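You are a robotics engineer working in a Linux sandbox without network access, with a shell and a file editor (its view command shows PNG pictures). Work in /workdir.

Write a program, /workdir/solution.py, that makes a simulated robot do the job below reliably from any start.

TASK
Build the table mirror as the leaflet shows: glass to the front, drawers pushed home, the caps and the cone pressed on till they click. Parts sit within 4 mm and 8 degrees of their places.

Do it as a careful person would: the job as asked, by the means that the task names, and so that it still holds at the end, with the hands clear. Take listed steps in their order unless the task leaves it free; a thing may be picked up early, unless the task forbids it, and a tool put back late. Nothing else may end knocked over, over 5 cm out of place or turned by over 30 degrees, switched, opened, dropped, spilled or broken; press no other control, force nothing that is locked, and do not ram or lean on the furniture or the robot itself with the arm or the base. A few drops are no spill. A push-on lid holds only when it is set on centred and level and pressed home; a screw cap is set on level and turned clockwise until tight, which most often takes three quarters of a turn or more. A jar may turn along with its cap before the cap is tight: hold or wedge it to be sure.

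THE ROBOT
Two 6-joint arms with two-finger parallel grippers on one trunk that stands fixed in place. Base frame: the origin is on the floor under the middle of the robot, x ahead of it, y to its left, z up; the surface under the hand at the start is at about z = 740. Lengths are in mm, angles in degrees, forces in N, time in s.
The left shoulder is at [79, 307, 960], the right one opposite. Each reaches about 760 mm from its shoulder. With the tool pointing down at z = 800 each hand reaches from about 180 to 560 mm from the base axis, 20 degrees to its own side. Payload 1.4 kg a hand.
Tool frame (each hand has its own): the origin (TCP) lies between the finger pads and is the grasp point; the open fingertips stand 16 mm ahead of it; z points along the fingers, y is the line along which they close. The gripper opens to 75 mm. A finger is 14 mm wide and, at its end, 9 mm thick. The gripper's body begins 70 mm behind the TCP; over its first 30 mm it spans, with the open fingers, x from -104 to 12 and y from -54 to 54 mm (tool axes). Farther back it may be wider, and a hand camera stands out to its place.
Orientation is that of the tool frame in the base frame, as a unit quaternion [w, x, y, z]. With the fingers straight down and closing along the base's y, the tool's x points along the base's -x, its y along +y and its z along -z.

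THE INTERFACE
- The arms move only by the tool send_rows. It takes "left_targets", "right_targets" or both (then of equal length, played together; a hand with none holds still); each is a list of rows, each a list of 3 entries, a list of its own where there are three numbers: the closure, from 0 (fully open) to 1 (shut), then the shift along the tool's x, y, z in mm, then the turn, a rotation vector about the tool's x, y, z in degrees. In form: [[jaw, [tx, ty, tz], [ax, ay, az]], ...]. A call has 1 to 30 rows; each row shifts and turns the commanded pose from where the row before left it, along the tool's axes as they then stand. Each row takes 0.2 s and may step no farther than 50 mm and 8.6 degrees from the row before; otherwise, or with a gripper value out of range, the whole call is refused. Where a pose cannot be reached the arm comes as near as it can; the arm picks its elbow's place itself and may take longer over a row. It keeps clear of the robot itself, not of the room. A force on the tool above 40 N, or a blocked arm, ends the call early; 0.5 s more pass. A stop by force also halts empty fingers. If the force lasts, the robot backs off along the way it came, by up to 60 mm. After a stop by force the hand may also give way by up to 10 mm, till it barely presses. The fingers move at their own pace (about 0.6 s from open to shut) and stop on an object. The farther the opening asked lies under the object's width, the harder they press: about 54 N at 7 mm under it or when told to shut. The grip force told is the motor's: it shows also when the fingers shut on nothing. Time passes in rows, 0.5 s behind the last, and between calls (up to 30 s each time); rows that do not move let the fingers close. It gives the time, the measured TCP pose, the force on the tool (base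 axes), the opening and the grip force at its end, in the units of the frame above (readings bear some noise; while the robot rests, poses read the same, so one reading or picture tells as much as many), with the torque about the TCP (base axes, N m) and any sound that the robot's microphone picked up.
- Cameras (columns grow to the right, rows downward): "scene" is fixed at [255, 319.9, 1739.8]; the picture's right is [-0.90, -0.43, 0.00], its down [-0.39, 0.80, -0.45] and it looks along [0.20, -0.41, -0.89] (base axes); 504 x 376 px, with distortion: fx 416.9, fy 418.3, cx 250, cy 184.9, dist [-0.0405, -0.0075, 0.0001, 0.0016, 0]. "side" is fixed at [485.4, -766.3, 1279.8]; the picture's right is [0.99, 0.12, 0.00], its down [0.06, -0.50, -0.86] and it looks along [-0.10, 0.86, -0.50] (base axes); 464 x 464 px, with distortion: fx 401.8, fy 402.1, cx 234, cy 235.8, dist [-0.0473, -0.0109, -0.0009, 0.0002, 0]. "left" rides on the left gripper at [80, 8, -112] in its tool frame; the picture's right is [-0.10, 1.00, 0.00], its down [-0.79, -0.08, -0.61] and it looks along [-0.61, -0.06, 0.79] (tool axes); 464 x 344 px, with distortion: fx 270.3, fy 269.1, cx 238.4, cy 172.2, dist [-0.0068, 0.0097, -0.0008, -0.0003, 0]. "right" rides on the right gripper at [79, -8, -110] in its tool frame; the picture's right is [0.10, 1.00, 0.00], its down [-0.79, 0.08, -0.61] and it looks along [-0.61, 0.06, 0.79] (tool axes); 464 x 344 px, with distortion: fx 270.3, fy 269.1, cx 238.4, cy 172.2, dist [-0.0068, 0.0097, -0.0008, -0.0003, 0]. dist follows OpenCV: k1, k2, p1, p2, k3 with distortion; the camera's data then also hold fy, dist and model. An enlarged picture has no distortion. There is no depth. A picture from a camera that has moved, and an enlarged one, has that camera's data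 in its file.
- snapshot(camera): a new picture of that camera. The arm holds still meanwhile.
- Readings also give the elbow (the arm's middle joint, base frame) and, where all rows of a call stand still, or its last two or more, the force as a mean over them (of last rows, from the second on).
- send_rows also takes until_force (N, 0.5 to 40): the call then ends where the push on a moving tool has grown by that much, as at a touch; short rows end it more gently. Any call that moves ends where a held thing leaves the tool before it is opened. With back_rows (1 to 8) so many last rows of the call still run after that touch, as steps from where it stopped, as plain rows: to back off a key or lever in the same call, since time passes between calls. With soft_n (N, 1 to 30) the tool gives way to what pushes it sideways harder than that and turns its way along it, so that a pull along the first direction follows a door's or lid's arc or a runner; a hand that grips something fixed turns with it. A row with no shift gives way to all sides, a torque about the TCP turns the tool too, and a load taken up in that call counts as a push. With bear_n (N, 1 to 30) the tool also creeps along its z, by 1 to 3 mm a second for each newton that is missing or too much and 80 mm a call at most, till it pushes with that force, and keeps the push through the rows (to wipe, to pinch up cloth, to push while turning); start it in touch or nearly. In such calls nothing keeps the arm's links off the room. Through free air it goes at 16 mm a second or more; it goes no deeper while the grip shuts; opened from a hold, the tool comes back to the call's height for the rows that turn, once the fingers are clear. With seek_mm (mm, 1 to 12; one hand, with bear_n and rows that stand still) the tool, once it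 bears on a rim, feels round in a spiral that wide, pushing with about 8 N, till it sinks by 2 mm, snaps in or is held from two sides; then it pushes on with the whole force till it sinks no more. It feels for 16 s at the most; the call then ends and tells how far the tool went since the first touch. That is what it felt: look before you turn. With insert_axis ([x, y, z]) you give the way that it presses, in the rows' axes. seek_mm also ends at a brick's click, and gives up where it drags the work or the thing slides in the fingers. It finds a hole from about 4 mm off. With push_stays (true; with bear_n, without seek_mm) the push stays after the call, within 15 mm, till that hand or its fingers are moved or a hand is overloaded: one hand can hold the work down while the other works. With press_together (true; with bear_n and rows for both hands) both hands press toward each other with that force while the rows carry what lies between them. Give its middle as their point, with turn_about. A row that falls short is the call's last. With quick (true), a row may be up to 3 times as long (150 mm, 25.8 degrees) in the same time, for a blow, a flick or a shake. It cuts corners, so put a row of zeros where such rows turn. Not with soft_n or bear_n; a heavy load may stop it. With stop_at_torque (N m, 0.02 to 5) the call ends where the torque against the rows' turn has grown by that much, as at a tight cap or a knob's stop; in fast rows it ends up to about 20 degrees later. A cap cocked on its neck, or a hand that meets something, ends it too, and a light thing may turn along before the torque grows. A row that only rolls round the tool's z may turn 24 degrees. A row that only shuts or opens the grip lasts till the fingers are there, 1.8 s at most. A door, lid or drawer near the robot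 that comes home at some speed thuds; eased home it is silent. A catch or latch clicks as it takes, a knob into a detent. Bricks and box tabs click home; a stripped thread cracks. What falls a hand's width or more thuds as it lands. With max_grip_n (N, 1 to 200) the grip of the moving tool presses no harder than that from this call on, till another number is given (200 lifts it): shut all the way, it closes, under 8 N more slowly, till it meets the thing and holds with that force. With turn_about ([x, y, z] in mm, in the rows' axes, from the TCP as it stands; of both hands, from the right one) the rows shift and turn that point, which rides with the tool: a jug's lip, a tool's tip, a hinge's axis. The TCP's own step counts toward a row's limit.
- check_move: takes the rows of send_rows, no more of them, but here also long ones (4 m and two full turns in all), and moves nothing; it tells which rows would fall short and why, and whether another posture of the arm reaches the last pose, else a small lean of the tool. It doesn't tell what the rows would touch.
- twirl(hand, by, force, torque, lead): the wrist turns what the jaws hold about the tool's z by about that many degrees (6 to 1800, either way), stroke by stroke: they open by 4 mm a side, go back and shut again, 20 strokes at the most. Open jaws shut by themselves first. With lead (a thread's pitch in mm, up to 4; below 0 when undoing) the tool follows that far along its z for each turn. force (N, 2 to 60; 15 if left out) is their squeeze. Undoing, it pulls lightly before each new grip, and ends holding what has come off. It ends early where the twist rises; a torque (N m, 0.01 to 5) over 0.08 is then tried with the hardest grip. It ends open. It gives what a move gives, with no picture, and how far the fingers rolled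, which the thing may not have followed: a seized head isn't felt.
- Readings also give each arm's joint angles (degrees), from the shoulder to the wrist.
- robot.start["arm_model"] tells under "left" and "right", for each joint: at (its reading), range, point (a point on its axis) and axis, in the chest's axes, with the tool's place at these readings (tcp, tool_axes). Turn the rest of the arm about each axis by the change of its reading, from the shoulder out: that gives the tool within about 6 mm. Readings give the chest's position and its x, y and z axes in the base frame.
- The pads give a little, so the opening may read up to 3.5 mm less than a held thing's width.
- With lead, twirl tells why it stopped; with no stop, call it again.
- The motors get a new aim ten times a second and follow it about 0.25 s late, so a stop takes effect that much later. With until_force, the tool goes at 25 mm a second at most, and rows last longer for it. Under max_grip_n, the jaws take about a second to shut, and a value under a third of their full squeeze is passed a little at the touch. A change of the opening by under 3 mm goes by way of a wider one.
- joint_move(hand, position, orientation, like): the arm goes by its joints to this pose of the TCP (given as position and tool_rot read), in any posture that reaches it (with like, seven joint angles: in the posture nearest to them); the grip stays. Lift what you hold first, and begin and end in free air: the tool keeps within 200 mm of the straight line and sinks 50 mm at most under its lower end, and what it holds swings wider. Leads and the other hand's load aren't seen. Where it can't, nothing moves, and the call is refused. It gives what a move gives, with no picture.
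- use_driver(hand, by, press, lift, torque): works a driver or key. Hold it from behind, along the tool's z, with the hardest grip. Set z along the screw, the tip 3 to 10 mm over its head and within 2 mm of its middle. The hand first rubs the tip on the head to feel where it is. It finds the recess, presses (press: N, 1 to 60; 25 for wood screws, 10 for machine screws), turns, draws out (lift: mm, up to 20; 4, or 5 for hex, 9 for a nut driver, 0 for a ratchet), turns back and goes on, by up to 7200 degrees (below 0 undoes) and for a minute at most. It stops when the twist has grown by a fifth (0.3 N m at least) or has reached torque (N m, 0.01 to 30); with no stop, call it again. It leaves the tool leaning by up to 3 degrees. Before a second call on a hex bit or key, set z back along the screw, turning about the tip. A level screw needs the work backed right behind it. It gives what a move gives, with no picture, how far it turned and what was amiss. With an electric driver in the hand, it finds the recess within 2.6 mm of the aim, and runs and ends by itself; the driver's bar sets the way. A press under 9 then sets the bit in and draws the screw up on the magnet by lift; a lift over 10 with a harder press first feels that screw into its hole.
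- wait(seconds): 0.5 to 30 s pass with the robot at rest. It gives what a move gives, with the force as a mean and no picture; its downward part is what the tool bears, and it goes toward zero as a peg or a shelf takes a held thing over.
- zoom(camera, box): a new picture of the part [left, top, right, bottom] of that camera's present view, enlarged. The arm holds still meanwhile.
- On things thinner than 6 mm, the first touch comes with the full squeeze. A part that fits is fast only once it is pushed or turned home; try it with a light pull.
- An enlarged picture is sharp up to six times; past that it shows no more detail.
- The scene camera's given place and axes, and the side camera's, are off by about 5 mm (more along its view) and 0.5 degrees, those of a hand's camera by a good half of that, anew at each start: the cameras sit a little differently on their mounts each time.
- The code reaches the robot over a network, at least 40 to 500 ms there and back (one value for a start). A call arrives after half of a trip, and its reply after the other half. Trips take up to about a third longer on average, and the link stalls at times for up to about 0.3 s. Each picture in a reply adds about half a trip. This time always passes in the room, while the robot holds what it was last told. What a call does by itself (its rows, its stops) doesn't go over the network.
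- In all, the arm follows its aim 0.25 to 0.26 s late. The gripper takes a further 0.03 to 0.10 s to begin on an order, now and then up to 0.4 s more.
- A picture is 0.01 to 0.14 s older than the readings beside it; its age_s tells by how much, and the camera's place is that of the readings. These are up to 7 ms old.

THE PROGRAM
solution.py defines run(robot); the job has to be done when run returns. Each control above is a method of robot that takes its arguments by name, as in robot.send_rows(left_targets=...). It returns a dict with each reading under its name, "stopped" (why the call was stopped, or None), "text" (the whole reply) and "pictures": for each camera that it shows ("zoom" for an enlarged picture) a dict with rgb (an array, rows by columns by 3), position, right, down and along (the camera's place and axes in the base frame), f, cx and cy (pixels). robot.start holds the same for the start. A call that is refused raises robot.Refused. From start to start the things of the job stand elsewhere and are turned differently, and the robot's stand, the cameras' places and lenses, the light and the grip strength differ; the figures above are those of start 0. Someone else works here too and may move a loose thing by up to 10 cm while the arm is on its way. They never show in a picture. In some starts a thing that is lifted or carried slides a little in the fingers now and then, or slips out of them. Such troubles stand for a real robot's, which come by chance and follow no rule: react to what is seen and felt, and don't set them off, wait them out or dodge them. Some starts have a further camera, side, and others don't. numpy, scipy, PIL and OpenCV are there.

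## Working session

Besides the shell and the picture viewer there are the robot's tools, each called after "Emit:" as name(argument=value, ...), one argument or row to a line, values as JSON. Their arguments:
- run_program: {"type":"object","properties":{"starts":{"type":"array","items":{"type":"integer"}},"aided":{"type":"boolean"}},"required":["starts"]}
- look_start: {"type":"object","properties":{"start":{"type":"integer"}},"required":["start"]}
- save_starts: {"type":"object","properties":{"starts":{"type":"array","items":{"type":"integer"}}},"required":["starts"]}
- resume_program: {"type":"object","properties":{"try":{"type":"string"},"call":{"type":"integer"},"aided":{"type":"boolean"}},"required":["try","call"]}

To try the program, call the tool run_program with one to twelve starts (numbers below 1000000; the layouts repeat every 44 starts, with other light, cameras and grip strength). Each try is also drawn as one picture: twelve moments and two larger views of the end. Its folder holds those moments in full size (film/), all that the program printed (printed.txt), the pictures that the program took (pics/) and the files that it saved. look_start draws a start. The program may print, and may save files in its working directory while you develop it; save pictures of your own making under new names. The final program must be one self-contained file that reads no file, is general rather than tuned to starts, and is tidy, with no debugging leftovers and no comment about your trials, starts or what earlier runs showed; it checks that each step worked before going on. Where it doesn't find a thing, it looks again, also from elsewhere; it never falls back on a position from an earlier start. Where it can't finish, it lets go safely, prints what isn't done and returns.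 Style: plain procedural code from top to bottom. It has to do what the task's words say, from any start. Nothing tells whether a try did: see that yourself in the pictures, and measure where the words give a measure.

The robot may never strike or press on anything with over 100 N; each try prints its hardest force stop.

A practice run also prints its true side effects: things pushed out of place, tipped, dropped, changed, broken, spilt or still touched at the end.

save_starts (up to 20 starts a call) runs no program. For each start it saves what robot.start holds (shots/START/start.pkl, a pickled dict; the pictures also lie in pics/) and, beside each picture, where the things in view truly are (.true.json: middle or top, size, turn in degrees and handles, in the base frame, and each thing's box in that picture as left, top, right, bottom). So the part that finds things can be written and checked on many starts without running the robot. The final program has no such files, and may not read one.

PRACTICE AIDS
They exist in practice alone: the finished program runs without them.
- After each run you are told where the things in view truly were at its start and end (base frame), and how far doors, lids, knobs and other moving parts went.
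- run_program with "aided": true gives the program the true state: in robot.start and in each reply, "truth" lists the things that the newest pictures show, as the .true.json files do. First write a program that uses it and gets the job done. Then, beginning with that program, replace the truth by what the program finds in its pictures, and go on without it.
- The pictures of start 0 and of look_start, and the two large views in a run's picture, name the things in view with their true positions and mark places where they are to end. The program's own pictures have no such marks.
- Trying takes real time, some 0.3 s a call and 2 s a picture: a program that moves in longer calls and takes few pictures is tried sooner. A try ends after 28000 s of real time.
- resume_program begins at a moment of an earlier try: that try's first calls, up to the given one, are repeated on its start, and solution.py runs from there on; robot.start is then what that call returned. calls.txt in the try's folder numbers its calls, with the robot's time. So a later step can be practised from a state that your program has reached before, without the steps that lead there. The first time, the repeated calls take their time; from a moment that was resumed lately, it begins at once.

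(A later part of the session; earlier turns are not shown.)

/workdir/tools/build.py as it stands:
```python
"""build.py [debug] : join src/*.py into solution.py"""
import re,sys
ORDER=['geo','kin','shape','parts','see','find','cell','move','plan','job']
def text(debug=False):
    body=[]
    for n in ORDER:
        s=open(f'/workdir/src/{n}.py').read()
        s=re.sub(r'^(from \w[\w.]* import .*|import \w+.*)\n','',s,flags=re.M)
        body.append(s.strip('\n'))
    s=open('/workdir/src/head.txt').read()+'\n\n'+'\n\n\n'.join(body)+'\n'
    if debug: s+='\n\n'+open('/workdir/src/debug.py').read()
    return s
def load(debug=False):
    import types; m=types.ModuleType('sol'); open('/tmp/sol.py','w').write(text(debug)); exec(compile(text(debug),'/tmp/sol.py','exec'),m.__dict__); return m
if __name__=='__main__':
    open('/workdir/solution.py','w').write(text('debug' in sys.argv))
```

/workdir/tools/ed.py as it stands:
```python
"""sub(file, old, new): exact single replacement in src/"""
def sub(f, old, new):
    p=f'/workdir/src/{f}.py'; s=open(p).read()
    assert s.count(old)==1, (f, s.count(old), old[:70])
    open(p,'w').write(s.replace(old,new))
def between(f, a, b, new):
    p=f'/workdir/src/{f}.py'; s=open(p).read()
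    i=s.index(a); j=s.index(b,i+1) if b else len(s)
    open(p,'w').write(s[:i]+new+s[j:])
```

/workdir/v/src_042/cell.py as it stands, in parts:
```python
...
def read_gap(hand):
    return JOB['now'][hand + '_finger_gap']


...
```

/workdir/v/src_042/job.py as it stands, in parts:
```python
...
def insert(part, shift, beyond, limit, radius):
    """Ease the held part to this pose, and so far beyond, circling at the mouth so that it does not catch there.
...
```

```bash
cd /workdir; cat src/job.py
```

```text
from plan import *

MOST_TROUBLES = 12

# ---------------------------------------------------------------- getting to know the table

def loose():
    """The things that should lie on the table, the big ones first."""
    names = ['chest', *DRAWERS, 'stand', 'mirror', 'post 1', 'post 2', 'dish', 'cone', 'cap 1', 'cap 2']
    return [name for name in names if name not in SEATED and name != HELD.get('name')]


def survey():
    """Park the arms and find the things with the fixed cameras."""
    park_both()
    names = loose()
    for camera in [camera for camera in ('scene', 'side') if camera in JOB['robot'].start['pictures']]:
        view = overview(camera) if names else None
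        if view is not None:
            take_stock(view, names)
            note_elbow_room()
        names = [name for name in names if name not in PLACE]
    if 'board' not in PLACE:
        raise Trouble('the felt board is not found')


def calibrate(hand):
    """Learn where the hand and its camera truly are from looks at the board."""
    s, cov, good = SIDE[hand], None, 0
    park(OTHER[hand])
    for x, y, heading, gap in ((190, -20, 15, 75), (70, -40, 55, 52), (170, -60, -20, 75), (120, 0, 35, 75), (220, -70, 0, 75)):
        T = viewpoint(hand, apply(PLACE['board'], (-s * x, y, 20)), (310, 340, 280), [-s * heading], (6, 16, 26))
        if T is None:
            continue
        ARM[hand]['gap'] = gap
        travel(hand, T)
        if good < 2:
            cov = tune_mount(hand, cov)
        good += look(hand) == 'found'
        if good == 3:
            ARM[hand]['tuned'] = True
            return
    raise Trouble(f'the {hand} camera cannot make out the board')


def require(*names):
    """Search with the hands' cameras for those of the things that the fixed cameras do not show."""
    for hand, s in SIDE.items():
        for x, y, heading in ((0, -60, 30), (0, 110, 50), (200, 110, 0), (200, -70, 0), (330, 0, -45), (-130, 0, 70)):
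            missing = [name for name in names if name not in PLACE and name != HELD.get('name')]
            if not missing:
                return
            T = viewpoint(hand, apply(PLACE['board'], (-s * x, y, 0)), (300, 360), -s * (heading + np.array([0, 25, -25])))
            if T is not None and HELD.get('hand', hand) == hand:
                go_to_look(hand, T)
                if look(hand) == 'found':
                    take_stock(JOB['views'][0], missing)
                    note_elbow_room()
    missing = [name for name in names if name not in PLACE and name != HELD.get('name')]
    if missing:
        PHANTOMS.clear()
        raise Trouble('not found: ' + ', '.join(missing))


def views_round(spot, headings, count):
    """Hands and poses for looking at a spot from different sides; the hand that is out already comes first."""
    hands, views = sorted(SIDE, key=lambda hand: -np.abs(read_joints(hand) - PARKED).max()), []
    for heading in headings:
        poses = ((hand, viewpoint(hand, spot, (260, 310, 380), heading + np.array([0, 12, -12]), (12, 24, 0, 36))) for hand in hands)
        views += [view for view in poses if view[1] is not None][:1]
        if len(views) == count:
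            break
    return views


def go_to_look(hand, T):
    park(OTHER[hand])
    ARM[hand]['gap'] = 75
    travel(hand, T)


def examine(name):
    """Look closely, from two sides, at how a part lies."""
    spot, views = middle_of(*thing(name)), []
    for hand, T in views_round(spot, (30, -30, 70, -70, 0, 110, -110), 4):
        if len(views) < 2 and not out_of_sight(hand, T, spot, [name]):
            go_to_look(hand, T)
            if look(hand, near=spot + (shape_of(name)['radius'] + 12) * box((-0.8, 0.8), (-0.8, 0.8), (-0.5, 0.5))) == 'found':
                views.append(JOB['views'][-1])
    UNSURE.discard(name)
    if views:
        seek(views, name, [(spot, UP)], True)
    if name not in PLACE:
        PHANTOMS.append(spot)
        raise Trouble(f'the {name} is not where it seemed to be')


# ---------------------------------------------------------------- taking and putting down

# the corners with which a part enters its seat
LEADING = {'drawer': box((-29, 29), (DRAWER_LENGTH,), (0, 31)), 'post': square((0, 0), 7, (0, 22)),
           'mirror': box((-80, 80), (0,), (-TAB_HALF,))}


def take(name, plan, lift=None):
    hand, way = plan['hand'], plan['way']

    def stops():
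        part = PLACE[name] @ plan['turn']
        return stops_of(part, way, lift_of(name, part) if lift is None else lift)

    park(OTHER[hand])
    ARM[hand]['gap'] = opening(name, way)
    for _ in range(4):
        travel(hand, stops()[2])
        verdict = look(hand, name, apply(stops()[0], box((-25, 25), (-35, 35), (-15, 15))), True)
        if verdict != 'found' and JOB.get('missed') != name:
            JOB['missed'] = name
            UNSURE.update({name} - {'chest'})
            raise Trouble(f'the {name} is not seen where it was')
        if np.less(gap_between(tool_pose(hand), stops()[2]), (9, 5)).all():
            break
    JOB['missed'] = None
    if reach_cost(hand, stops()) > plan['cost'] + 5:
        raise Trouble(f'the {name} lies too far out for this grip')
    ARM[hand]['way out'] = stops()[2]
    met = slide(hand, stops()[2] @ pose((0, 0, 3)), stops()[0] @ pose((0, 0, -7)), step=8, until_force=18)
    if not met:
        look(hand, name)
    held, lifted, _ = stops()
    if met or not move_to(hand, held, 5):
        UNSURE.update({name} - {'chest'})
        raise Trouble(f'the hand met something on its way to the {name}')
    play(hand, [[1.0, [0, 0, 0], [0, 0, 0]]], max_grip_n=40)
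    if not max(way['width'] - 5.5, 1.0) < read_gap(hand) < way['width'] + 2.5:
        PHANTOMS.extend([middle_of(*thing(name))] * (verdict != 'found'))
        forget(name)
        raise Trouble(f'the fingers did not close on the {name}')
    off = inv(tool_pose(hand)) @ held
    off = pose(off[:3, 3] * (1, 0, 1), rotvec(off) * (0, 1, 0))
    HELD.update(hand=hand, name=name, T=off @ inv(way['G']), taken=off @ inv(way['G']), way=way)
    forget(name)
    ARM[hand]['way out'] = lifted
    slide(hand, lifted, step=7)


def see_place(onto, near=()):
    """Look at the held part and its place; the chest is watched by the free hand too, whose view is the wider."""
    hand, place = HELD['hand'], 'chest' if onto else 'stand' if HELD['name'] == 'mirror' else 'board'
    unwatched = bool(onto) and look(OTHER[hand], 'chest', anew=True) != 'found'
    if look(hand, place, near, unwatched) != 'found' and unwatched:
        raise Trouble(f"the place for the {HELD['name']} is not where it was")
    if onto and len(near) and not unwatched:
        look_across(OTHER[hand], near)


def approach(goal, shift, onto=()):
    """Bring the held part before its goal, along -shift; goal gives the part's pose from what is known at the time."""
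    hand, name = HELD['hand'], HELD['name']

    def tool():
        return shifted(goal(), shift + 6 * unit(shift)) @ inv(HELD['T'])

    park(OTHER[hand])
    travel(hand, stand_off(hand, tool()))
    if onto:
        watch(tool())
    see_place(onto)
    if (np.isinf(reach_cost(hand, stops_of(goal(), HELD['way'], shift)))
            or place_room(hand, name, HELD['way'], goal(), shift, list(onto)) < 0):
        raise Trouble(f'the {name} cannot be put there as it lies in the fingers')
    travel(hand, tool())


def line_up(goal, shift, spots, onto=(), rough=False):
    """Hold the part clear of its goal by the shift, and correct by sight till these spots of it are true."""
    hand, out = HELD['hand'], unit(shift)
    for tries in range(4):
        see_place(onto, np.vstack([apply(goal(), spots), apply(held_pose(), spots)]))
        T = shifted(goal(), shift) @ inv(HELD['T'])
        ARM[hand]['way out'] = shifted(T, 3 * out)
        off = np.linalg.norm(np.cross(apply(held_pose(), spots) - apply(goal(), spots), out), axis=1).max()
        if tries == 3 or (off < 1.3 and tries) or (off < 3 and rough):
            return
        slide(hand, shifted(T, 3 * out), shifted(T, -2 * out), step=3)


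def insert(part, shift, beyond, limit, radius):
    """Ease the held part to this pose, and so far beyond, circling at the mouth so that it does not catch there.

    A part that bears on a rim from above skids away from the shoulder, so the circle draws toward that.
    Ends where the arm stays behind by more than the limit; gives the way that the part has still to go.
    """
    hand, T, out = HELD['hand'], part @ inv(HELD['T']), unit(shift)
    depth = np.linalg.norm(shift) - CLEAR
    u, inward = unit(np.cross(out, (1, 2, 3))), out[2] * toward_shoulder(hand, T)
    stops = [shifted(T, out * (depth + 2 - 6.5 * s) + inward * max(0.4, 3 * s - 1.2)
                     + radius * min(1, 6 * s, 6 - 6 * s) * (u * np.cos(19 * s) + np.cross(out, u) * np.sin(19 * s)))
             for s in np.linspace(0, 1, 22)]
    for left in np.linspace(max(depth - 7, -beyond), -beyond, 1 + int(np.ceil(max(depth - 9, 0) / 16))):
        lag = -push(hand, *stops, shifted(T, left * out)) @ out
        stops = []
        if lag > limit:
            break
    return left + lag


def hook_in(part):
    """Set the held dish into its ring: one edge first, along to the wall, then level. Gives the way still to go."""
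    hand, T = HELD['hand'], part @ inv(HELD['T'])

    def tipped(toward, angle, shift, height):
        edge = part[:3, 3] + 22 * toward
        return motion(np.r_[shift * toward + height * UP, angle * np.cross(UP, toward)], edge) @ T

    ahead = unit(np.cross(T[:3, 1], UP))
    toward = max(ahead, -ahead, key=lambda way: margin_of(joints_for(hand, tipped(way, 9, -4, 2))))
    path = ((9, -4, 8), (9, -4, 1), (9, 3.5, 1), (3, 3, 0.5), (0, 1.5, -1.5))
    return -1.5 - push(hand, *(tipped(toward, *stop) for stop in path), step=5)[2]


def let_go():
    """Take the push off the part, open the fingers and stand back."""
    hand, way = HELD['hand'], HELD['way']
    if ARM[hand].get('aim') is not None:
        slide(hand, tool_pose(hand), step=2)
    HELD.clear()
    ARM[hand]['way out'] = tool_pose(hand) @ way['back']
    set_gap(hand, way['width'] + 10)
    slide(hand, ARM[hand]['way out'], step=9)


def stand_mirror(seat, lift):
    """Ease the held mirror back into this seat of the stand; gives its pose there."""
    for aside in np.outer((0, 0, 1.5, -1.5), FRONT):
        line_up(lambda: PLACE['stand'] @ shifted(seat, aside), lift, LEADING['mirror'])
        if insert(PLACE['stand'] @ shifted(seat, aside), lift, 1.5, 5, 1.5) < 7:
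            return PLACE['stand'] @ seat
        slide(HELD['hand'], ARM[HELD['hand']]['way out'], step=4)
    raise Trouble('the mirror does not go back into the stand')


def put_down(goal):
    hand, name, lift = HELD['hand'], HELD['name'], lift_of(HELD['name'], goal)
    approach(lambda: goal, lift)
    if name == 'mirror':
        goal = stand_mirror(inv(PLACE['stand']) @ goal, lift)
    else:
        low = shifted(goal, max(2 - over_ground(hand_at(hand, goal @ inv(HELD['T']), read_gap(hand))[:2]), 0) * UP)
        line_up(lambda: low, lift, shape_of(name)['corners'], rough=True)
        push(hand, shifted(low, 0.8 * lift) @ inv(HELD['T']), shifted(low, -1.5 * UP) @ inv(HELD['T']))
    let_go()
    PLACE[name] = goal
    settle_on(name, goal, leeway(name, 2, 2) + spread(0, 0, 1, 0.5, 0.5, 0))
    if tilt_of(goal) > 3:
        examine(name)
    elif look(hand, name, apply(goal, shape_of(name)['corners']), True) in ('gone', 'unclear'):
        raise Trouble(f'the {name} does not stand where it was put')


def put_by(name, avoid=None):
    """Put a part, which may be in the hand already, at a free place and facing the robot as far as may be."""
    if HELD and HELD['name'] != name:
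        put_by(HELD['name'], avoid)
    goals, costs = spare_poses(name, avoid)
    plan = None if lies_flat(name) else plan_carry(name, goals, costs + askew(goals) * (kind_of(name) not in ROUND), 20 * UP)
    plan = plan or (plan_rescue(name) if name != 'chest' else None)
    if plan is None:
        JOB['cramped'] = True
        raise Trouble(f'the {name} cannot be put by')
    if not HELD:
        take(name, plan)
    put_down(plan['goal'])


def fetch(name, goals, costs, shift, onto=()):
    """Take a part so that it can be brought to one of the goals, putting it by on the way if need be."""
    if HELD and HELD['name'] != name:
        put_by(HELD['name'], lane_of(PLACE['chest']) if onto else None)
    for detours in range(5):
        plan = plan_carry(name, goals, costs, shift, onto)
        awkward = plan is None or (plan['cost'] > np.min(costs) + 7 and not detours)
        detour = plan_detour(name, goals, costs, shift, onto) if awkward else None
        if detour and (plan is None or detour['cost'] + 2 < plan['cost']):
            plan = detour
        if plan is None and (lies_flat(name) or not detours and (HELD or kind_of(name) not in STAND_SEATS)):
            put_by(name)
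            continue
        if plan is None:
            break
        if not HELD:
            take(name, plan)
        if plan is not detour:
            return plan['goal']
        put_down(plan['goal'])
    JOB['cramped'] = bool(onto)
    raise Trouble(f'the {name} cannot be brought to its place')


# ---------------------------------------------------------------- checking the parts on the chest

SURE = 0.45     # the score from which one view of a part is enough
# how a part may lie off its seat (spreads along and about the chest's axes)
PLAY = {'drawer': (0.7, 4, 0.25, 0.3, 0.3, 0.7), 'cone': (2, 2, 2, 3, 3, 0.01), 'dish': (2, 2, 1.5, 4, 4, 0.01),
        'post': (1, 1, 3, 1.5, 1.5, 1), 'mirror': (4, 0.8, 1.5, 2, 1, 0.7), 'cap': (2, 2, 2.5, 3, 3, 0.01)}
# how far off its seat it may be seen
GOOD_ENOUGH = {'drawer': (4, 2, 4), 'cone': (4, 4, 5), 'dish': (3.5, 3.5, 3), 'post': (4, 4, 4), 'mirror': (2.5, 5, 5), 'cap': (4.5, 4.5, 6)}


def seat_near(name, at):
    """The seat for a part that is nearest to this pose on the chest."""
    seats = [seat @ turn for seat in seats_of(name) for turn in twins(name)]
    return min(seats, key=lambda seat: sum(gap_between(seat, at)))


def settled(name, at):
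    """The seat of a part that was measured at this pose; the mirror and the drawers keep what they have of their play."""
    seat = seat_near(name, at)
    free = {'mirror': (1, 0, 0), 'drawer': (0, at[1, 3] < seat[1, 3], 0)}.get(kind_of(name), 0)
    return shifted(seat, (at - seat)[:3, 3] * free)


def sits_well(name, at):
    seat = seat_near(name, at)
    off = middle_of(shape_of(name), at) - middle_of(shape_of(name), seat)
    if name in DRAWERS and off[1] > 0:     # it cannot have passed its stop
        off[1] /= 3
    turn = tilt_of(at) if kind_of(name) in ROUND else gap_between(seat, at)[1]
    return np.linalg.norm(off / GOOD_ENOUGH[kind_of(name)]) < 1 and turn < 6


def inspect(names, hand=None):
    """See that the parts sit as they should, from where the hand is or else from other sides.

    Those that do count as done; the others stay where they are seen, or are lost.
< truncated lines 336-338 >
...ay([90, 55, 125, 20, 160, -90, -55, -125, -10, -170])
    for hand, T in [(hand, None)] * bool(hand) + views_round(apply(PLACE['chest'], (0, 0, 80)), headings, 3):
        unsure = [name for name, (score, at) in best.items() if score < SURE or not sits_well(name, at)]
        if not unsure:
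            break
        if T is not None:
            go_to_look(hand, T)
        near = np.vstack([apply(PLACE[name], shape_of(name)['corners']) for name in unsure])
        verdict = look(hand, 'chest', near, True)
        if verdict == 'gone' and T is not None:
            raise Trouble('the chest is not where it was')
        for name in unsure * (verdict == 'found'):
            at, score, plain = measure(name, SEATED[name], spread(*PLAY[kind_of(name)]))
            if score > SURE and kind_of(name) == 'post' and name not in DONE:
                check_fork(name, PLACE['chest'] @ at)
            if score > max(best[name][0], FOUND):
                best[name] = score, at
            elif plain:
                absent.add(name)
    for name, (score, at) in best.items():
        if at is None and name in absent:
            unseat(name)
        elif at is None or sits_well(name, at):
            set_on_chest(name, SEATED[name] if at is None else settled(name, at))
            DONE.add(name)
        else:
            set_on_chest(name, at)
            DONE.discard(name)
    amiss = [name for name in names if name not in DONE]
    if amiss:
        raise Trouble('not well seated: ' + ', '.join(amiss))


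# ---------------------------------------------------------------- the leaflet's steps

def in_lane(chest, names, margin):
    """Those of the loose parts that lie in the room which the work needs round the chest, or within a margin of it."""
    lane = lane_of(chest)[:, None, :2]
    return [name for name in names if name in PLACE and name not in SEATED
            and np.linalg.norm(lane - apply(PLACE[name], shape_of(name)['probes'])[:, :2], axis=2).min() < margin]


def set_chest():
    """Stand the chest where the work on it is easy, with the dish out of the way; elsewhere, if it was cramped."""
    cramped = JOB.pop('cramped', False)
    for name in in_lane(PLACE['chest'], DRAWERS, 9)[:cramped * (JOB['troubles'] % 2)]:
        return put_by(name, lane_of(PLACE['chest']))
    JOB['tight'] += [PLACE['chest']] * cramped
    poses, costs = chest_places()
    present = np.inf if tilt_of(PLACE['chest']) > 2 or cramped else chest_costs(PLACE['chest'][None], -1)[0] + crowding(PLACE['chest'])
    stays = present <= costs.min() + (20 if SEATED else 4)
    best = PLACE['chest'] if stays else poses[costs.argmin()]
    for name in in_lane(best, ['dish'], 22):
        put_by(name, lane_of(best))
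    if not stays:
        near = alike(poses, best, 0.2, 25) & (costs < costs.min() + 3)
        JOB['tight'].append(best)     # unless the chest gets there
        put_down(fetch('chest', poses[near], costs[near], 20 * UP))
        JOB['tight'].pop()


def went_in(name, part, shift, attempt):
    """Try to put the held part in its seat; a cap or the cone is pressed on till it clicks."""
    hand, kind = HELD['hand'], kind_of(name)
    JOB['heard'] = ''
    if kind == 'drawer':
        room = min(distance_between(finger, thing('chest')) for finger in hand_at(hand, part @ inv(HELD['T']), 58)[:2])
        return insert(part, shift, np.clip(1.2 * room - 3, -6, 8), 2.8 + 0.4 * attempt, 1.6) < 9
    if kind == 'dish':
        return hook_in(part) < 1.3 + attempt
    left = insert(part, shift, 1.5, 4, min(1.6 + 0.5 * attempt, 3) if kind != 'mirror' else 0.4)
    if kind in ('post', 'mirror'):
        return left < 7
    for press in (3.5, 5.5, 7.5, 9.5):
        if left < DEPTH[kind] - 2 and 'snap' not in JOB['heard']:
            push(hand, shifted(part, -press * UP) @ inv(HELD['T']))
    return 'snap' in JOB['heard'] or (left < 2.5 and attempt > 0)


def slide_mirror(hand, x):
    """Slide the held mirror, which is so far off the middle, along its tabs."""
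    if abs(x) > 0.7:
        move_to(hand, shifted(tool_pose(hand), 1.5 * UP - x * PLACE['chest'][:3, 0]), 1.5, 0.8)


def bring(name, seat):
    """Fetch a part, put it in its seat and let go of it; gives the hand that did so."""
    kind = kind_of(name)
    spots = LEADING.get(kind, circle(shape_of(name)['half'][0], 0, n=8))
    onto = ['chest'] + [n for n in SEATED if kind in ('mirror', 'cap') and kind_of(n) in ('post', 'mirror') and n != name]
    unseat(name)
    entry, shift = entry_of(name, seat)
    goals = PLACE['chest'] @ entry @ twins(name)
    goal = fetch(name, goals, np.zeros(len(goals)), PLACE['chest'][:3, :3] @ shift, onto)
    entry = entry @ twins(name)[np.abs(goals - goal).sum(axis=(1, 2)).argmin()]
    hand = HELD['hand']
    closing = unit((inv(PLACE['chest']) @ goal @ inv(HELD['T']))[:3, 1] * (1, 1, 0))
    across = {'drawer': (1, 0, 0), 'mirror': (-1, 0, 0)}.get(kind, closing)
    other = unit(np.cross(shift, across))
    approach(lambda: PLACE['chest'] @ entry, PLACE['chest'][:3, :3] @ shift, onto)
    for attempt, (a, b) in enumerate([(0, 0), (0, 0), (0, 2), (0, -2), (1.5, 0), (-1.5, 0), (0, 4), (0, -4)]):
        aside = pose(a * np.array(across) + b * other * (0.6 if kind == 'drawer' else 1))
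        line_up(lambda: PLACE['chest'] @ aside @ entry, PLACE['chest'][:3, :3] @ shift, spots, onto)
        if attempt and name != 'mirror' and gap_between(HELD['taken'], HELD['T'])[1] > 12:     # wrenched round in the fingers
            break
        if went_in(name, PLACE['chest'] @ aside @ entry, PLACE['chest'][:3, :3] @ shift, attempt):
            if name == 'mirror':
                see_place(onto, apply(held_pose(), spots))
                slide_mirror(hand, (inv(PLACE['chest']) @ held_pose())[0, 3])
            at = inv(PLACE['chest']) @ held_pose()
            set_on_chest(name, shifted(seat, (0, (at - seat)[1, 3], 0)) if kind == 'drawer' else entry)
            let_go()
            if kind in ('cone', 'cap') and JOB['heard'].rfind('snap') <= JOB['heard'].rfind('pop'):
                raise Trouble(f'the {name} has not clicked on')
            return hand
        slide(hand, ARM[hand]['way out'], step=4)
    put_by(name)
    raise Trouble(f'the {name} does not go into its seat')


def plan_push(name):
    """The best hand, and its pose in the drawer's frame, for pushing on the drawer's knob with shut fingers."""
    home, options = PLACE['chest'] @ seats_of(name)[0], [(np.inf, None, None)]
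    for aside, pitch, lean in [(0, 54, 0), *box((-90, -65, 65, 90), (0, 18, 34), (0, 15, 30))]:
        G = pose((0, 0, 17), (lean, 0, 0)) @ tool_down((0, 0, 0), 90 + aside, pitch) @ pose((0, 0, -11))
        G = shifted(G, (0, -13 - apply(G, box((-7, 7), (-10, 10), (7, 15)))[:, 1].max(), 0))
        stops = [home @ shifted(G, (0, 3, 0))] + [PLACE[name] @ shifted(G, (0, -14, z)) for z in (0, 25)]
        for hand in SIDE:
            cost = reach_cost(hand, stops) + np.abs(joints_for(hand, stops[1]) - read_joints(hand)).max() / 50 + abs(lean - 15) / 40
            if cost < min(options, key=lambda option: option[0])[0] and room_round(hand_at(hand, stops[0], 0), [name]) > 1.5:
                room = min(min(room_round(hand_at(hand, T, 0)[2:]), trunk_room(hand, T), arm_room(hand, T),
                               over_ground(hand_at(hand, T, 0)[2:]) - 6,
                               room_round(hand_at(hand, T, 0)[:2], ['chest', *SEATED])) for T in stops)
                options.append((cost + room_cost(room), hand, G))
    cost, hand, G = min(options, key=lambda option: option[0])
    if np.isinf(cost):
        JOB['cramped'] = True
        raise Trouble(f'the {name} cannot be reached to push it home')
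    return hand, G


def see_drawer(hand, name):
    """Measure a drawer that stands out of its bay."""
    if look(hand, 'chest', apply(PLACE[name], box((-36, 36), (-15, 25), (0, 40))), True) != 'found':
        raise Trouble('the chest is not where it was')
    at, score, _ = measure(name, SEATED[name], spread(0.8, 5, 1.5, 3, 0.4, 0.8))
    if score < FOUND:
        unseat(name)
        raise Trouble(f'the {name} is not seen in its bay')
    set_on_chest(name, at)


def push_home(name):
    """Push a drawer by its knob to its stop; the light chest may give way a little."""
    home = seats_of(name)[0]
    hand, G = plan_push(name)
    park(OTHER[hand])
    ARM[hand]['gap'] = 0
    travel(hand, PLACE[name] @ shifted(G, (0, -20, 22)))
    if look(hand, 'chest', anew=True) in ('gone', 'unclear'):
        raise Trouble('the chest is not where it was')
    ARM[hand]['way out'] = PLACE[name] @ shifted(G, (0, -20, 22))
    slide(hand, PLACE[name] @ shifted(G, (0, -14, 0)), step=6)
    move_to(hand, PLACE[name] @ shifted(G, (0, -7, 0)), 4)
    out = max((home - SEATED[name])[1, 3], 0)
    for y in np.linspace(-out, 5 + min(JOB['troubles'], 2), int(out / 20) + 2)[1:]:
        if push(hand, PLACE['chest'] @ home @ shifted(G, (0, y, 0))) @ PLACE['chest'][:3, 1] > 7:
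            break
    set_on_chest(name, home)
    slide(hand, PLACE[name] @ shifted(G, (0, -14, 0)), PLACE[name] @ shifted(G, (0, -20, 22)), step=6)


def in_bay(name):
    """Whether a drawer lies deep enough in its bay to be pushed home."""
    at = inv(PLACE['chest'] @ seats_of(name)[0]) @ PLACE[name]
    return abs(at[0, 3]) < 5 and -62 < at[1, 3] < 4 and abs(at[2, 3]) < 11 and np.linalg.norm(rotvec(at)) < 14


def fit_drawer(name):
    if name not in SEATED:
        see_drawer(bring(name, seats_of(name)[0]), name)
    push_home(name)
    inspect([name])


def centre_mirror():
    """Slide the mirror along its tabs to the middle."""
    seat, x = seats_of('mirror')[0], SEATED['mirror'][0, 3]
    unseat('mirror')
    plan = plan_carry('mirror', (PLACE['chest'] @ seat)[None], 0, UP, ['chest', *SEATED])
    if plan is None:
        raise Trouble('the mirror cannot be reached')
    take('mirror', dict(plan, turn=np.eye(4)), 0.5 * UP)
    slide_mirror(plan['hand'], x)
    set_on_chest('mirror', seat)
    let_go()


def fit_mirror():
    seat = seats_of('mirror')[0]
    off = (inv(PLACE['chest']) @ PLACE['mirror'] - seat)[:3] if 'mirror' in PLACE else np.inf
    if (np.abs(off) < [(0.2, 0.2, 0.2, 13), (0.2, 0.2, 0.2, 4), (0.2, 0.2, 0.2, 4)]).all():
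        set_on_chest('mirror', inv(PLACE['chest']) @ PLACE['mirror'])
        centre_mirror()
    else:
        bring('mirror', seat)
    inspect(['mirror'])


def waiting(kind):
    return [name for name in PARTS if kind_of(name) == kind and name not in DONE]


def vacant(kind):
    """The seats for this kind of part in which none is done."""
    taken = [SEATED[name][0, 3] for name in DONE if kind_of(name) == kind]
    return [seat for seat in SEATS[kind] if all(abs(x - seat[0, 3]) > 30 for x in taken)]


def bother(name, seat):
    """How ill it suits to go on with this part and seat.

    What is begun comes first, then what has fallen, then what is easy; but the farther socket comes before the nearer, whose post would bar the way.
    """
    if name == HELD.get('name') or (name in SEATED and gap_between(SEATED[name], seat)[0] < 60):
        return -1000.0
    if lies_flat(name):
        return -500.0
    if kind_of(name) in ROUND:
        return np.linalg.norm((PLACE[name] - PLACE['chest'] @ seat)[:2, 3])
    entry, shift = entry_of(name, seat)
    errand = name, PLACE['chest'] @ entry @ twins(name), 0, PLACE['chest'][:3, :3] @ shift, ['chest']
    plan = plan_carry(*errand) or plan_detour(*errand)
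    cost = plan['cost'] if plan else 1000
    return cost - (kind_of(name) == 'post') * np.linalg.norm(apply(PLACE['chest'], seat[:3, 3]) - PLACE.get('stand', seat)[:3, 3]) / 10


def next_step():
    """Do the first step of the leaflet that is still open; tells whether there was one."""
    kind = next((kind for kind in ('drawer', 'cone', 'dish', 'post', 'mirror', 'cap') if waiting(kind)), None)
    if HELD.get('name') == 'chest':
        put_by('chest')
    require('chest', *waiting(kind))
    for name in sorted(UNSURE & set(PLACE)):
        examine(name)
    for name in DRAWERS:
        if name in PLACE and name not in SEATED and in_bay(name):
            set_on_chest(name, inv(PLACE['chest']) @ PLACE[name])
    if waiting('post') and set(SEATED) <= DONE | set(DRAWERS) and JOB.pop('chest unset', False):
        set_chest()
    elif kind == 'drawer':
        fit_drawer(min(waiting(kind), key=lambda name: bother(name, seats_of(name)[0])))
    elif kind == 'mirror':
        fit_mirror()
    elif kind:
        name, seat = min(((name, seat) for name in waiting(kind) for seat in vacant(kind)), key=lambda pair: bother(*pair))
        inspect([name], bring(name, seat))
    else:
        inspect(PARTS[1:])
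    return kind is not None


def recover():
    """Get the hands out of the way and take a new look at everything."""
    command('wait', seconds=1.0)
    if HELD and not still_held():
        HELD.clear()
    for hand in SIDE:
        way_out = ARM[hand].pop('way out', None)
        if way_out is not None:
            set_gap(hand, ARM[hand]['gap'])
            slide(hand, way_out, step=6)
        if np.abs(read_joints(hand) - PARKED).max() > 4 and tool_pose(hand)[2, 3] < 960:
            slide(hand, raised(hand, tool_pose(hand), np.clip(990 - tool_pose(hand)[2, 3], 0, 90)), step=10)
    survey()
    for hand in SIDE:
        if not ARM[hand].get('tuned'):
            calibrate(hand)
    JOB['chest unset'] = True


def lay_down():
    """Lower what is held, however it lies in the fingers, on to the freest place in reach, and let go of it."""
    hand, name = HELD['hand'], HELD['name']
    corners = apply(held_pose(), shape_of(name)['corners'])
    parts = np.array([shifted(held_pose(), spot - np.r_[corners.mean(axis=0)[:2], corners[:, 2].min()])
                      for spot in board_poses(20, (0,))[:, :3, 3]])
    tools = parts @ inv(HELD['T'])
    T = tools[(reach_cost(hand, [tools, along(tools, 30 * UP)]) - np.minimum(free_room(name, parts), 50)).argmin()]
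    travel(hand, shifted(T, 30 * UP))
    slide(hand, shifted(T, -2 * UP), step=3, until_force=8)
    let_go()


def wind_up():
    """Put down what is still held and take the hands away."""
    for action in (recover, lambda: HELD and put_by(HELD['name']), lambda: HELD and lay_down(), recover):
        try:
            action()
        except SETBACKS as trouble:
            print('Trouble:', trouble)


def run(robot):
    cv2.setNumThreads(1)
    begin(robot)
    most_done = 0
    while JOB['troubles'] < MOST_TROUBLES:
        try:
            recover()
            while next_step():
                if len(DONE) > most_done:
                    most_done, JOB['troubles'] = len(DONE), 0
            park_both()
            print('The mirror is built.')
            return
        except SETBACKS as trouble:
            print('Trouble:', trouble)
            JOB['troubles'] += 1
    wind_up()
    print('Not done:', ', '.join(name for name in PARTS[1:] if name not in DONE) or 'the last check')
```

```bash
cd /workdir; python3 - <<'E'
import sys; sys.path.insert(0,'tools')
from ed import *
sub('job',"""read_gap(hand) < way['width'] + 2.5:""","""read_gap(hand) < way['width'] + (4 if name == 'mirror' else 2.5):""")
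E
python3 tools/build.py debug; ls hook.py 2>&1; cp -r src v/src_044
```

```text
ls: cannot access 'hook.py': No such file or directory
```

Emit:
run_program(
  starts=[190,191,192,193,194,195,196,197],
)

```text
start 190: the program ran to its end; ended at 982 s after 541 calls; force stops 0; side effects: none; picture: runs/044_start190/film.png
truly, at the start (base frame, mm): cream drawer chest middle [495.0, -69.0, 785.0], turned 29.0 degrees; green mini drawer middle [413.0, 198.0, 765.0], turned -89.0 degrees; pink mini drawer middle [559.0, 210.0, 765.0], turned 101.0 degrees; purple mini drawer middle [414.0, 108.0, 765.0], turned -89.0 degrees; gold mirror post middle [500.0, -221.0, 805.0], turned -89.0 degrees; gold mirror post middle [500.0, -301.0, 805.0], turned -89.0 degrees; round pink mirror middle [590.0, -260.0, 812.0], turned -89.0 degrees; blue earring dish middle [642.0, 111.0, 754.0], turned 60.0 degrees; white post cap middle [399.0, -197.0, 759.0], turned -89.0 degrees; white post cap middle [400.0, -257.0, 759.0], turned -89.0 degrees; yellow ring cone middle [401.0, -317.0, 773.0], turned -89.0 degrees; wooden parts stand middle [545.0, -261.0, 781.0], turned -89.0 degrees; green felt board middle [488.0, -56.0, 744.0], turned -89.0 degrees; white washing basket middle [575.0, 390.0, 785.0], turned 180.0 degrees; lilac t-shirt middle [598.0, 398.0, 788.0]
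truly, at the end (base frame, mm): cream drawer chest middle [465.0, -64.0, 785.0], turned -89.0 degrees; green mini drawer middle [457.0, 0.0, 777.0], turned -88.0 degrees; pink mini drawer middle [458.0, -64.0, 777.0], turned -90.0 degrees; purple mini drawer middle [460.0, -129.0, 777.0], turned -89.0 degrees; gold mirror post middle [493.0, -137.0, 853.0], turned -89.0 degrees; gold mirror post middle [490.0, 11.0, 853.0], turned -89.0 degrees; round pink mirror middle [491.0, -62.0, 885.0], turned -88.0 degrees; blue earring dish middle [445.0, -25.0, 808.0], turned 105.0 degrees; white post cap middle [493.0, -137.0, 910.0], turned -72.0 degrees; white post cap middle [490.0, 11.0, 910.0], turned 1.0 degrees; yellow ring cone middle [444.0, -114.0, 825.0], turned -164.0 degrees
Trouble: the pink drawer has left the fingers
Trouble: the dish is not seen where it was
The mirror is built.

start 191: the program ran to its end; ended at 858 s after 525 calls; force stops 0; side effects: none; picture: runs/044_start191/film.png
truly, at the start (base frame, mm): cream drawer chest middle [498.0, 68.0, 785.0], turned 163.0 degrees; green mini drawer middle [359.0, 333.0, 765.0], turned -89.0 degrees; pink mini drawer middle [506.0, 336.0, 765.0], turned -89.0 degrees; purple mini drawer middle [360.0, 243.0, 765.0], turned -89.0 degrees; gold mirror post middle [449.0, -86.0, 805.0], turned -89.0 degrees; gold mirror post middle [451.0, -166.0, 805.0], turned -89.0 degrees; round pink mirror middle [540.0, -124.0, 812.0], turned -89.0 degrees; blue earring dish middle [538.0, 233.0, 756.0], turned 159.0 degrees; white post cap middle [349.0, -63.0, 759.0], turned -89.0 degrees; white post cap middle [350.0, -123.0, 759.0], turned -89.0 degrees; yellow ring cone middle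 [351.0, -183.0, 773.0], turned -89.0 degrees; green felt board middle [436.0, 79.0, 744.0], turned -89.0 degrees; wooden parts stand middle [495.0, -125.0, 781.0], turned -89.0 degrees; folded lilac t-shirt middle [469.0, -434.0, 769.0], turned -89.0 degrees; folded lilac t-shirt middle [486.0, -429.0, 749.0], turned -91.0 degrees
truly, at the end (base frame, mm): cream drawer chest middle [424.0, 61.0, 785.0], turned -139.0 degrees; green mini drawer middle [467.0, 109.0, 777.0], turned -140.0 degrees; pink mini drawer middle [419.0, 67.0, 777.0], turned -137.0 degrees; purple mini drawer middle [372.0, 25.0, 777.0], turned -139.0 degrees; gold mirror post middle [497.0, 91.0, 854.0], turned -138.0 degrees; gold mirror post middle [386.0, -7.0, 853.0], turned 41.0 degrees; round pink mirror middle [441.0, 41.0, 885.0], turned -139.0 degrees; blue earring dish middle [442.0, 102.0, 808.0], turned 109.0 degrees; white post cap middle [386.0, -7.0, 910.0], turned -123.0 degrees; white post cap middle [496.0, 90.0, 910.0], turned -77.0 degrees; yellow ring cone middle [372.0, 45.0, 825.0], turned 147.0 degrees; folded lilac t-shirt middle [469.0, -434.0, 769.0], turned -89.0 degrees; folded lilac t-shirt middle [486.0, -429.0, 749.0], turned -91.0 degrees
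Trouble: the post 1 has its fork the other way
Trouble: the post 1 has its fork the other way
Trouble: the cap 2 is not seen where it was
The mirror is built.

start 192: the program ran to its end; ended at 1170 s after 567 calls; force stops 0; side effects: none; picture: runs/044_start192/film.png
truly, at the start (base frame, mm): cream drawer chest middle [307.0, 34.0, 785.0], turned 1.0 degrees; green mini drawer middle [242.0, 265.0, 765.0], turned -90.0 degrees; pink mini drawer middle [389.0, 264.0, 765.0], turned -90.0 degrees; purple mini drawer middle [237.0, 162.0, 765.0], turned 19.0 degrees; gold mirror post middle [322.0, -156.0, 805.0], turned -90.0 degrees; gold mirror post middle [322.0, -236.0, 805.0], turned -90.0 degrees; round pink mirror middle [412.0, -196.0, 812.0], turned -90.0 degrees; blue earring dish middle [462.0, -41.0, 756.0], turned -94.0 degrees; white post cap middle [222.0, -130.0, 759.0], turned -90.0 degrees; white post cap middle [222.0, -190.0, 759.0], turned -90.0 degrees; yellow ring cone middle [222.0, -250.0, 773.0], turned -90.0 degrees; wooden parts stand middle [367.0, -196.0, 781.0], turned -90.0 degrees; green felt board middle [313.0, 9.0, 744.0], turned -90.0 degrees; folded lilac t-shirt middle [369.0, -484.0, 769.0], turned -89.0 degrees; folded lilac t-shirt middle [386.0, -479.0, 749.0], turned -91.0 degrees; table mirror leaflet middle [633.0, 14.0, 873.0], turned -82.0 degrees
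truly, at the end (base frame, mm): cream drawer chest middle [397.0, 17.0, 785.0], turned -90.0 degrees; green mini drawer middle [390.0, 81.0, 777.0], turned -90.0 degrees; pink mini drawer middle [390.0, 16.0, 777.0], turned -90.0 degrees; purple mini drawer middle [390.0, -47.0, 777.0], turned -90.0 degrees; gold mirror post middle [423.0, 90.0, 854.0], turned -90.0 degrees; gold mirror post middle [423.0, -57.0, 853.0], turned -90.0 degrees; round pink mirror middle [423.0, 16.0, 885.0], turned -90.0 degrees; blue earring dish middle [378.0, 57.0, 808.0], turned -96.0 degrees; white post cap middle [423.0, -57.0, 910.0], turned -180.0 degrees; white post cap middle [423.0, 89.0, 910.0], turned -46.0 degrees; yellow ring cone middle [375.0, -33.0, 825.0], turned 122.0 degrees; folded lilac t-shirt middle [369.0, -484.0, 769.0], turned -89.0 degrees; folded lilac t-shirt middle [386.0, -479.0, 749.0], turned -91.0 degrees; wooden parts stand middle [367.0, -196.0, 781.0], turned -90.0 degrees; white washing basket middle [425.0, 490.0, 785.0], turned 180.0 degrees; lilac t-shirt middle [448.0, 498.0, 788.0]
Trouble: the cone cannot be put there as it lies in the fingers
The mirror is built.

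start 193: the program ran to its end; ended at 876 s after 550 calls; force stops 0; side effects: none; picture: runs/044_start193/film.png
truly, at the start (base frame, mm): cream drawer chest middle [533.0, 34.0, 785.0], turned -83.0 degrees; green mini drawer middle [387.0, 224.0, 765.0], turned -59.0 degrees; pink mini drawer middle [538.0, 214.0, 765.0], turned -90.0 degrees; purple mini drawer middle [391.0, 123.0, 765.0], turned -90.0 degrees; gold mirror post middle [474.0, -207.0, 805.0], turned -90.0 degrees; gold mirror post middle [474.0, -287.0, 805.0], turned -90.0 degrees; round pink mirror middle [564.0, -246.0, 812.0], turned -90.0 degrees; blue earring dish middle [388.0, -18.0, 756.0], turned -113.0 degrees; white post cap middle [374.0, -182.0, 759.0], turned -90.0 degrees; white post cap middle [374.0, -242.0, 759.0], turned -90.0 degrees; yellow ring cone middle [374.0, -302.0, 773.0], turned -90.0 degrees; wooden parts stand middle [519.0, -246.0, 781.0], turned -90.0 degrees; green felt board middle [464.0, -42.0, 744.0], turned -90.0 degrees; white washing basket middle [575.0, 440.0, 785.0], turned 180.0 degrees; lilac t-shirt middle [598.0, 448.0, 788.0]; folded lilac t-shirt middle [519.0, -534.0, 769.0], turned -89.0 degrees
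truly, at the end (base frame, mm): cream drawer chest middle [471.0, -50.0, 785.0], turned -90.0 degrees; green mini drawer middle [464.0, 14.0, 777.0], turned -90.0 degrees; pink mini drawer middle [464.0, -49.0, 777.0], turned -90.0 degrees; purple mini drawer middle [465.0, -114.0, 777.0], turned -90.0 degrees; gold mirror post middle [498.0, -124.0, 853.0], turned -90.0 degrees; gold mirror post middle [497.0, 24.0, 854.0], turned -90.0 degrees; round pink mirror middle [497.0, -50.0, 885.0], turned -90.0 degrees; blue earring dish middle [451.0, -10.0, 808.0], turned -113.0 degrees; white post cap middle [498.0, -124.0, 910.0], turned -119.0 degrees; white post cap middle [497.0, 23.0, 910.0], turned -27.0 degrees; yellow ring cone middle [449.0, -100.0, 825.0], turned -165.0 degrees
Trouble: the dish is not seen where it was
Trouble: the cap 2 has left the fingers
The mirror is built.

start 194: the program ran to its end; ended at 778 s after 491 calls; force stops 0; side effects: none; picture: runs/044_start194/film.png
truly, at the start (base frame, mm): cream drawer chest middle [428.0, -80.0, 785.0], turned -54.0 degrees; green mini drawer middle [393.0, 172.0, 765.0], turned -89.0 degrees; pink mini drawer middle [546.0, 190.0, 765.0], turned -96.0 degrees; purple mini drawer middle [394.0, 82.0, 765.0], turned -89.0 degrees; gold mirror post middle [479.0, -247.0, 805.0], turned -89.0 degrees; gold mirror post middle [480.0, -327.0, 805.0], turned -89.0 degrees; round pink mirror middle [569.0, -286.0, 812.0], turned -89.0 degrees; blue earring dish middle [612.0, -48.0, 756.0], turned -14.0 degrees; white post cap middle [379.0, -223.0, 759.0], turned -89.0 degrees; white post cap middle [379.0, -283.0, 759.0], turned -89.0 degrees; yellow ring cone middle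 [380.0, -343.0, 773.0], turned -89.0 degrees; green felt board middle [467.0, -82.0, 744.0], turned -89.0 degrees; wooden parts stand middle [524.0, -286.0, 781.0], turned -89.0 degrees; folded lilac t-shirt middle [519.0, -584.0, 769.0], turned -89.0 degrees
truly, at the end (base frame, mm): cream drawer chest middle [433.0, -88.0, 785.0], turned -140.0 degrees; green mini drawer middle [477.0, -41.0, 777.0], turned -140.0 degrees; pink mini drawer middle [429.0, -83.0, 777.0], turned -140.0 degrees; purple mini drawer middle [380.0, -124.0, 777.0], turned -139.0 degrees; gold mirror post middle [394.0, -156.0, 853.0], turned -140.0 degrees; gold mirror post middle [506.0, -60.0, 853.0], turned 41.0 degrees; round pink mirror middle [451.0, -107.0, 885.0], turned -139.0 degrees; blue earring dish middle [450.0, -47.0, 808.0], turned -96.0 degrees; white post cap middle [394.0, -156.0, 910.0], turned -140.0 degrees; white post cap middle [506.0, -60.0, 910.0], turned -64.0 degrees; yellow ring cone middle [381.0, -104.0, 825.0], turned 145.0 degrees
Trouble: the dish lies too far out for this grip
The mirror is built.

start 195: the program ran to its end; ended at 960 s after 527 calls; force stops 0; side effects: none; picture: runs/044_start195/film.png
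truly, at the start (base frame, mm): cream drawer chest middle [345.0, 7.0, 785.0], turned 39.0 degrees; green mini drawer middle [313.0, 265.0, 765.0], turned -90.0 degrees; pink mini drawer middle [479.0, 276.0, 765.0], turned 99.0 degrees; purple mini drawer middle [313.0, 175.0, 765.0], turned -90.0 degrees; gold mirror post middle [395.0, -155.0, 805.0], turned -90.0 degrees; gold mirror post middle [395.0, -235.0, 805.0], turned -90.0 degrees; round pink mirror middle [485.0, -195.0, 812.0], turned -90.0 degrees; blue earring dish middle [515.0, 186.0, 756.0], turned -113.0 degrees; white post cap middle [295.0, -130.0, 759.0], turned -90.0 degrees; white post cap middle [295.0, -190.0, 759.0], turned -90.0 degrees; yellow ring cone middle [309.0, -241.0, 773.0], turned -55.0 degrees; wooden parts stand middle [440.0, -195.0, 781.0], turned -90.0 degrees; lilac t-shirt middle [497.0, 498.0, 788.0]; white washing basket middle [475.0, 490.0, 785.0], turned -180.0 degrees; green felt board middle [385.0, 10.0, 744.0], turned -90.0 degrees; folded lilac t-shirt middle [419.0, -484.0, 769.0], turned -89.0 degrees
truly, at the end (base frame, mm): cream drawer chest middle [473.0, 17.0, 785.0], turned -90.0 degrees; green mini drawer middle [467.0, 80.0, 777.0], turned -90.0 degrees; pink mini drawer middle [467.0, 18.0, 777.0], turned -90.0 degrees; purple mini drawer middle [467.0, -47.0, 777.0], turned -89.0 degrees; gold mirror post middle [499.0, 91.0, 853.0], turned -90.0 degrees; gold mirror post middle [500.0, -58.0, 854.0], turned -90.0 degrees; round pink mirror middle [500.0, 18.0, 885.0], turned -90.0 degrees; blue earring dish middle [454.0, 56.0, 808.0], turned 172.0 degrees; white post cap middle [500.0, -59.0, 910.0], turned -75.0 degrees; white post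 cap middle [499.0, 91.0, 910.0], turned -42.0 degrees; yellow ring cone middle [452.0, -33.0, 825.0], turned -145.0 degrees; folded lilac t-shirt middle [419.0, -484.0, 769.0], turned -89.0 degrees; folded lilac t-shirt middle [436.0, -479.0, 749.0], turned -91.0 degrees; white washing basket middle [475.0, 490.0, 785.0], turned -180.0 degrees; wooden parts stand middle [440.0, -195.0, 781.0], turned -90.0 degrees; lilac t-shirt middle [497.0, 498.0, 788.0]
Trouble: the pink drawer has left the fingers
Trouble: the purple drawer has left the fingers
The mirror is built.

start 196: the program ran to its end; ended at 798 s after 494 calls; force stops 0; side effects: none; picture: runs/044_start196/film.png
truly, at the start (base frame, mm): cream drawer chest middle [433.0, -34.0, 785.0], turned -37.0 degrees; green mini drawer middle [363.0, 237.0, 765.0], turned 160.0 degrees; pink mini drawer middle [522.0, 187.0, 765.0], turned 164.0 degrees; purple mini drawer middle [363.0, 125.0, 765.0], turned -90.0 degrees; gold mirror post middle [445.0, -205.0, 805.0], turned -90.0 degrees; gold mirror post middle [445.0, -285.0, 805.0], turned -90.0 degrees; round pink mirror middle [535.0, -245.0, 812.0], turned -90.0 degrees; blue earring dish middle [276.0, 22.0, 754.0], turned -127.0 degrees; white post cap middle [345.0, -180.0, 759.0], turned -90.0 degrees; white post cap middle [345.0, -240.0, 759.0], turned -90.0 degrees; yellow ring cone middle [345.0, -318.0, 773.0], turned -21.0 degrees; wooden parts stand middle [490.0, -245.0, 781.0], turned -90.0 degrees; green felt board middle [435.0, -40.0, 744.0], turned -90.0 degrees; folded lilac t-shirt middle [469.0, -534.0, 769.0], turned -89.0 degrees; folded lilac t-shirt middle [486.0, -529.0, 749.0], turned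 -91.0 degrees
truly, at the end (base frame, mm): cream drawer chest middle [470.0, -45.0, 785.0], turned -90.0 degrees; green mini drawer middle [464.0, 20.0, 777.0], turned -90.0 degrees; pink mini drawer middle [463.0, -45.0, 777.0], turned -91.0 degrees; purple mini drawer middle [464.0, -108.0, 777.0], turned -90.0 degrees; gold mirror post middle [497.0, -119.0, 854.0], turned -90.0 degrees; gold mirror post middle [497.0, 29.0, 853.0], turned -90.0 degrees; round pink mirror middle [497.0, -44.0, 885.0], turned -90.0 degrees; blue earring dish middle [451.0, -5.0, 808.0], turned 22.0 degrees; white post cap middle [497.0, -120.0, 910.0], turned -60.0 degrees; white post cap middle [497.0, 29.0, 910.0], turned -60.0 degrees; yellow ring cone middle [449.0, -95.0, 825.0], turned 25.0 degrees; folded lilac t-shirt middle [469.0, -534.0, 769.0], turned -89.0 degrees; wooden parts stand middle [490.0, -245.0, 781.0], turned -90.0 degrees; folded lilac t-shirt middle [486.0, -529.0, 749.0], turned -91.0 degrees; white washing basket middle [525.0, 440.0, 785.0], turned -180.0 degrees
Trouble: the purple drawer has left the fingers
The mirror is built.

start 197: the program ran to its end; ended at 974 s after 605 calls; force stops 0; side effects: none; picture: runs/044_start197/film.png
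truly, at the start (base frame, mm): cream drawer chest middle [378.0, 11.0, 785.0], turned -28.0 degrees; green mini drawer middle [284.0, 289.0, 765.0], turned -94.0 degrees; pink mini drawer middle [431.0, 279.0, 765.0], turned -94.0 degrees; purple mini drawer middle [278.0, 199.0, 765.0], turned -94.0 degrees; gold mirror post middle [339.0, -136.0, 805.0], turned -94.0 degrees; gold mirror post middle [333.0, -216.0, 805.0], turned -94.0 degrees; round pink mirror middle [426.0, -182.0, 812.0], turned -94.0 degrees; blue earring dish middle [482.0, 175.0, 756.0], turned -153.0 degrees; white post cap middle [240.0, -104.0, 759.0], turned -94.0 degrees; white post cap middle [236.0, -164.0, 759.0], turned -94.0 degrees; yellow ring cone middle [239.0, -214.0, 773.0], turned 4.0 degrees; green felt board middle [339.0, 30.0, 744.0], turned -94.0 degrees; folded lilac t-shirt middle [369.0, -484.0, 769.0], turned -89.0 degrees; folded lilac t-shirt middle [386.0, -479.0, 749.0], turned -91.0 degrees; wooden parts stand middle [381.0, -179.0, 781.0], turned -94.0 degrees; table mirror leaflet middle [669.0, -46.0, 873.0], turned -95.0 degrees
truly, at the end (base frame, mm): cream drawer chest middle [378.0, 65.0, 785.0], turned -142.0 degrees; green mini drawer middle [424.0, 110.0, 777.0], turned -141.0 degrees; pink mini drawer middle [375.0, 71.0, 777.0], turned -142.0 degrees; purple mini drawer middle [322.0, 33.0, 777.0], turned -142.0 degrees; gold mirror post middle [453.0, 90.0, 853.0], turned 38.0 degrees; gold mirror post middle [336.0, -1.0, 853.0], turned -143.0 degrees; round pink mirror middle [393.0, 43.0, 885.0], turned -142.0 degrees; blue earring dish middle [398.0, 105.0, 808.0], turned -68.0 degrees; white post cap middle [336.0, -1.0, 910.0],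 turned 104.0 degrees; white post cap middle [453.0, 90.0, 910.0], turned 94.0 degrees; yellow ring cone middle [325.0, 52.0, 825.0], turned -134.0 degrees; folded lilac t-shirt middle [369.0, -484.0, 769.0], turned -89.0 degrees; folded lilac t-shirt middle [386.0, -479.0, 749.0], turned -91.0 degrees; white washing basket middle [425.0, 490.0, 785.0], turned 180.0 degrees; wooden parts stand middle [381.0, -179.0, 781.0], turned -94.0 degrees; lilac t-shirt middle [448.0, 498.0, 788.0]
Trouble: the green drawer has left the fingers
Trouble: not well seated: mirror
The mirror is built.
```

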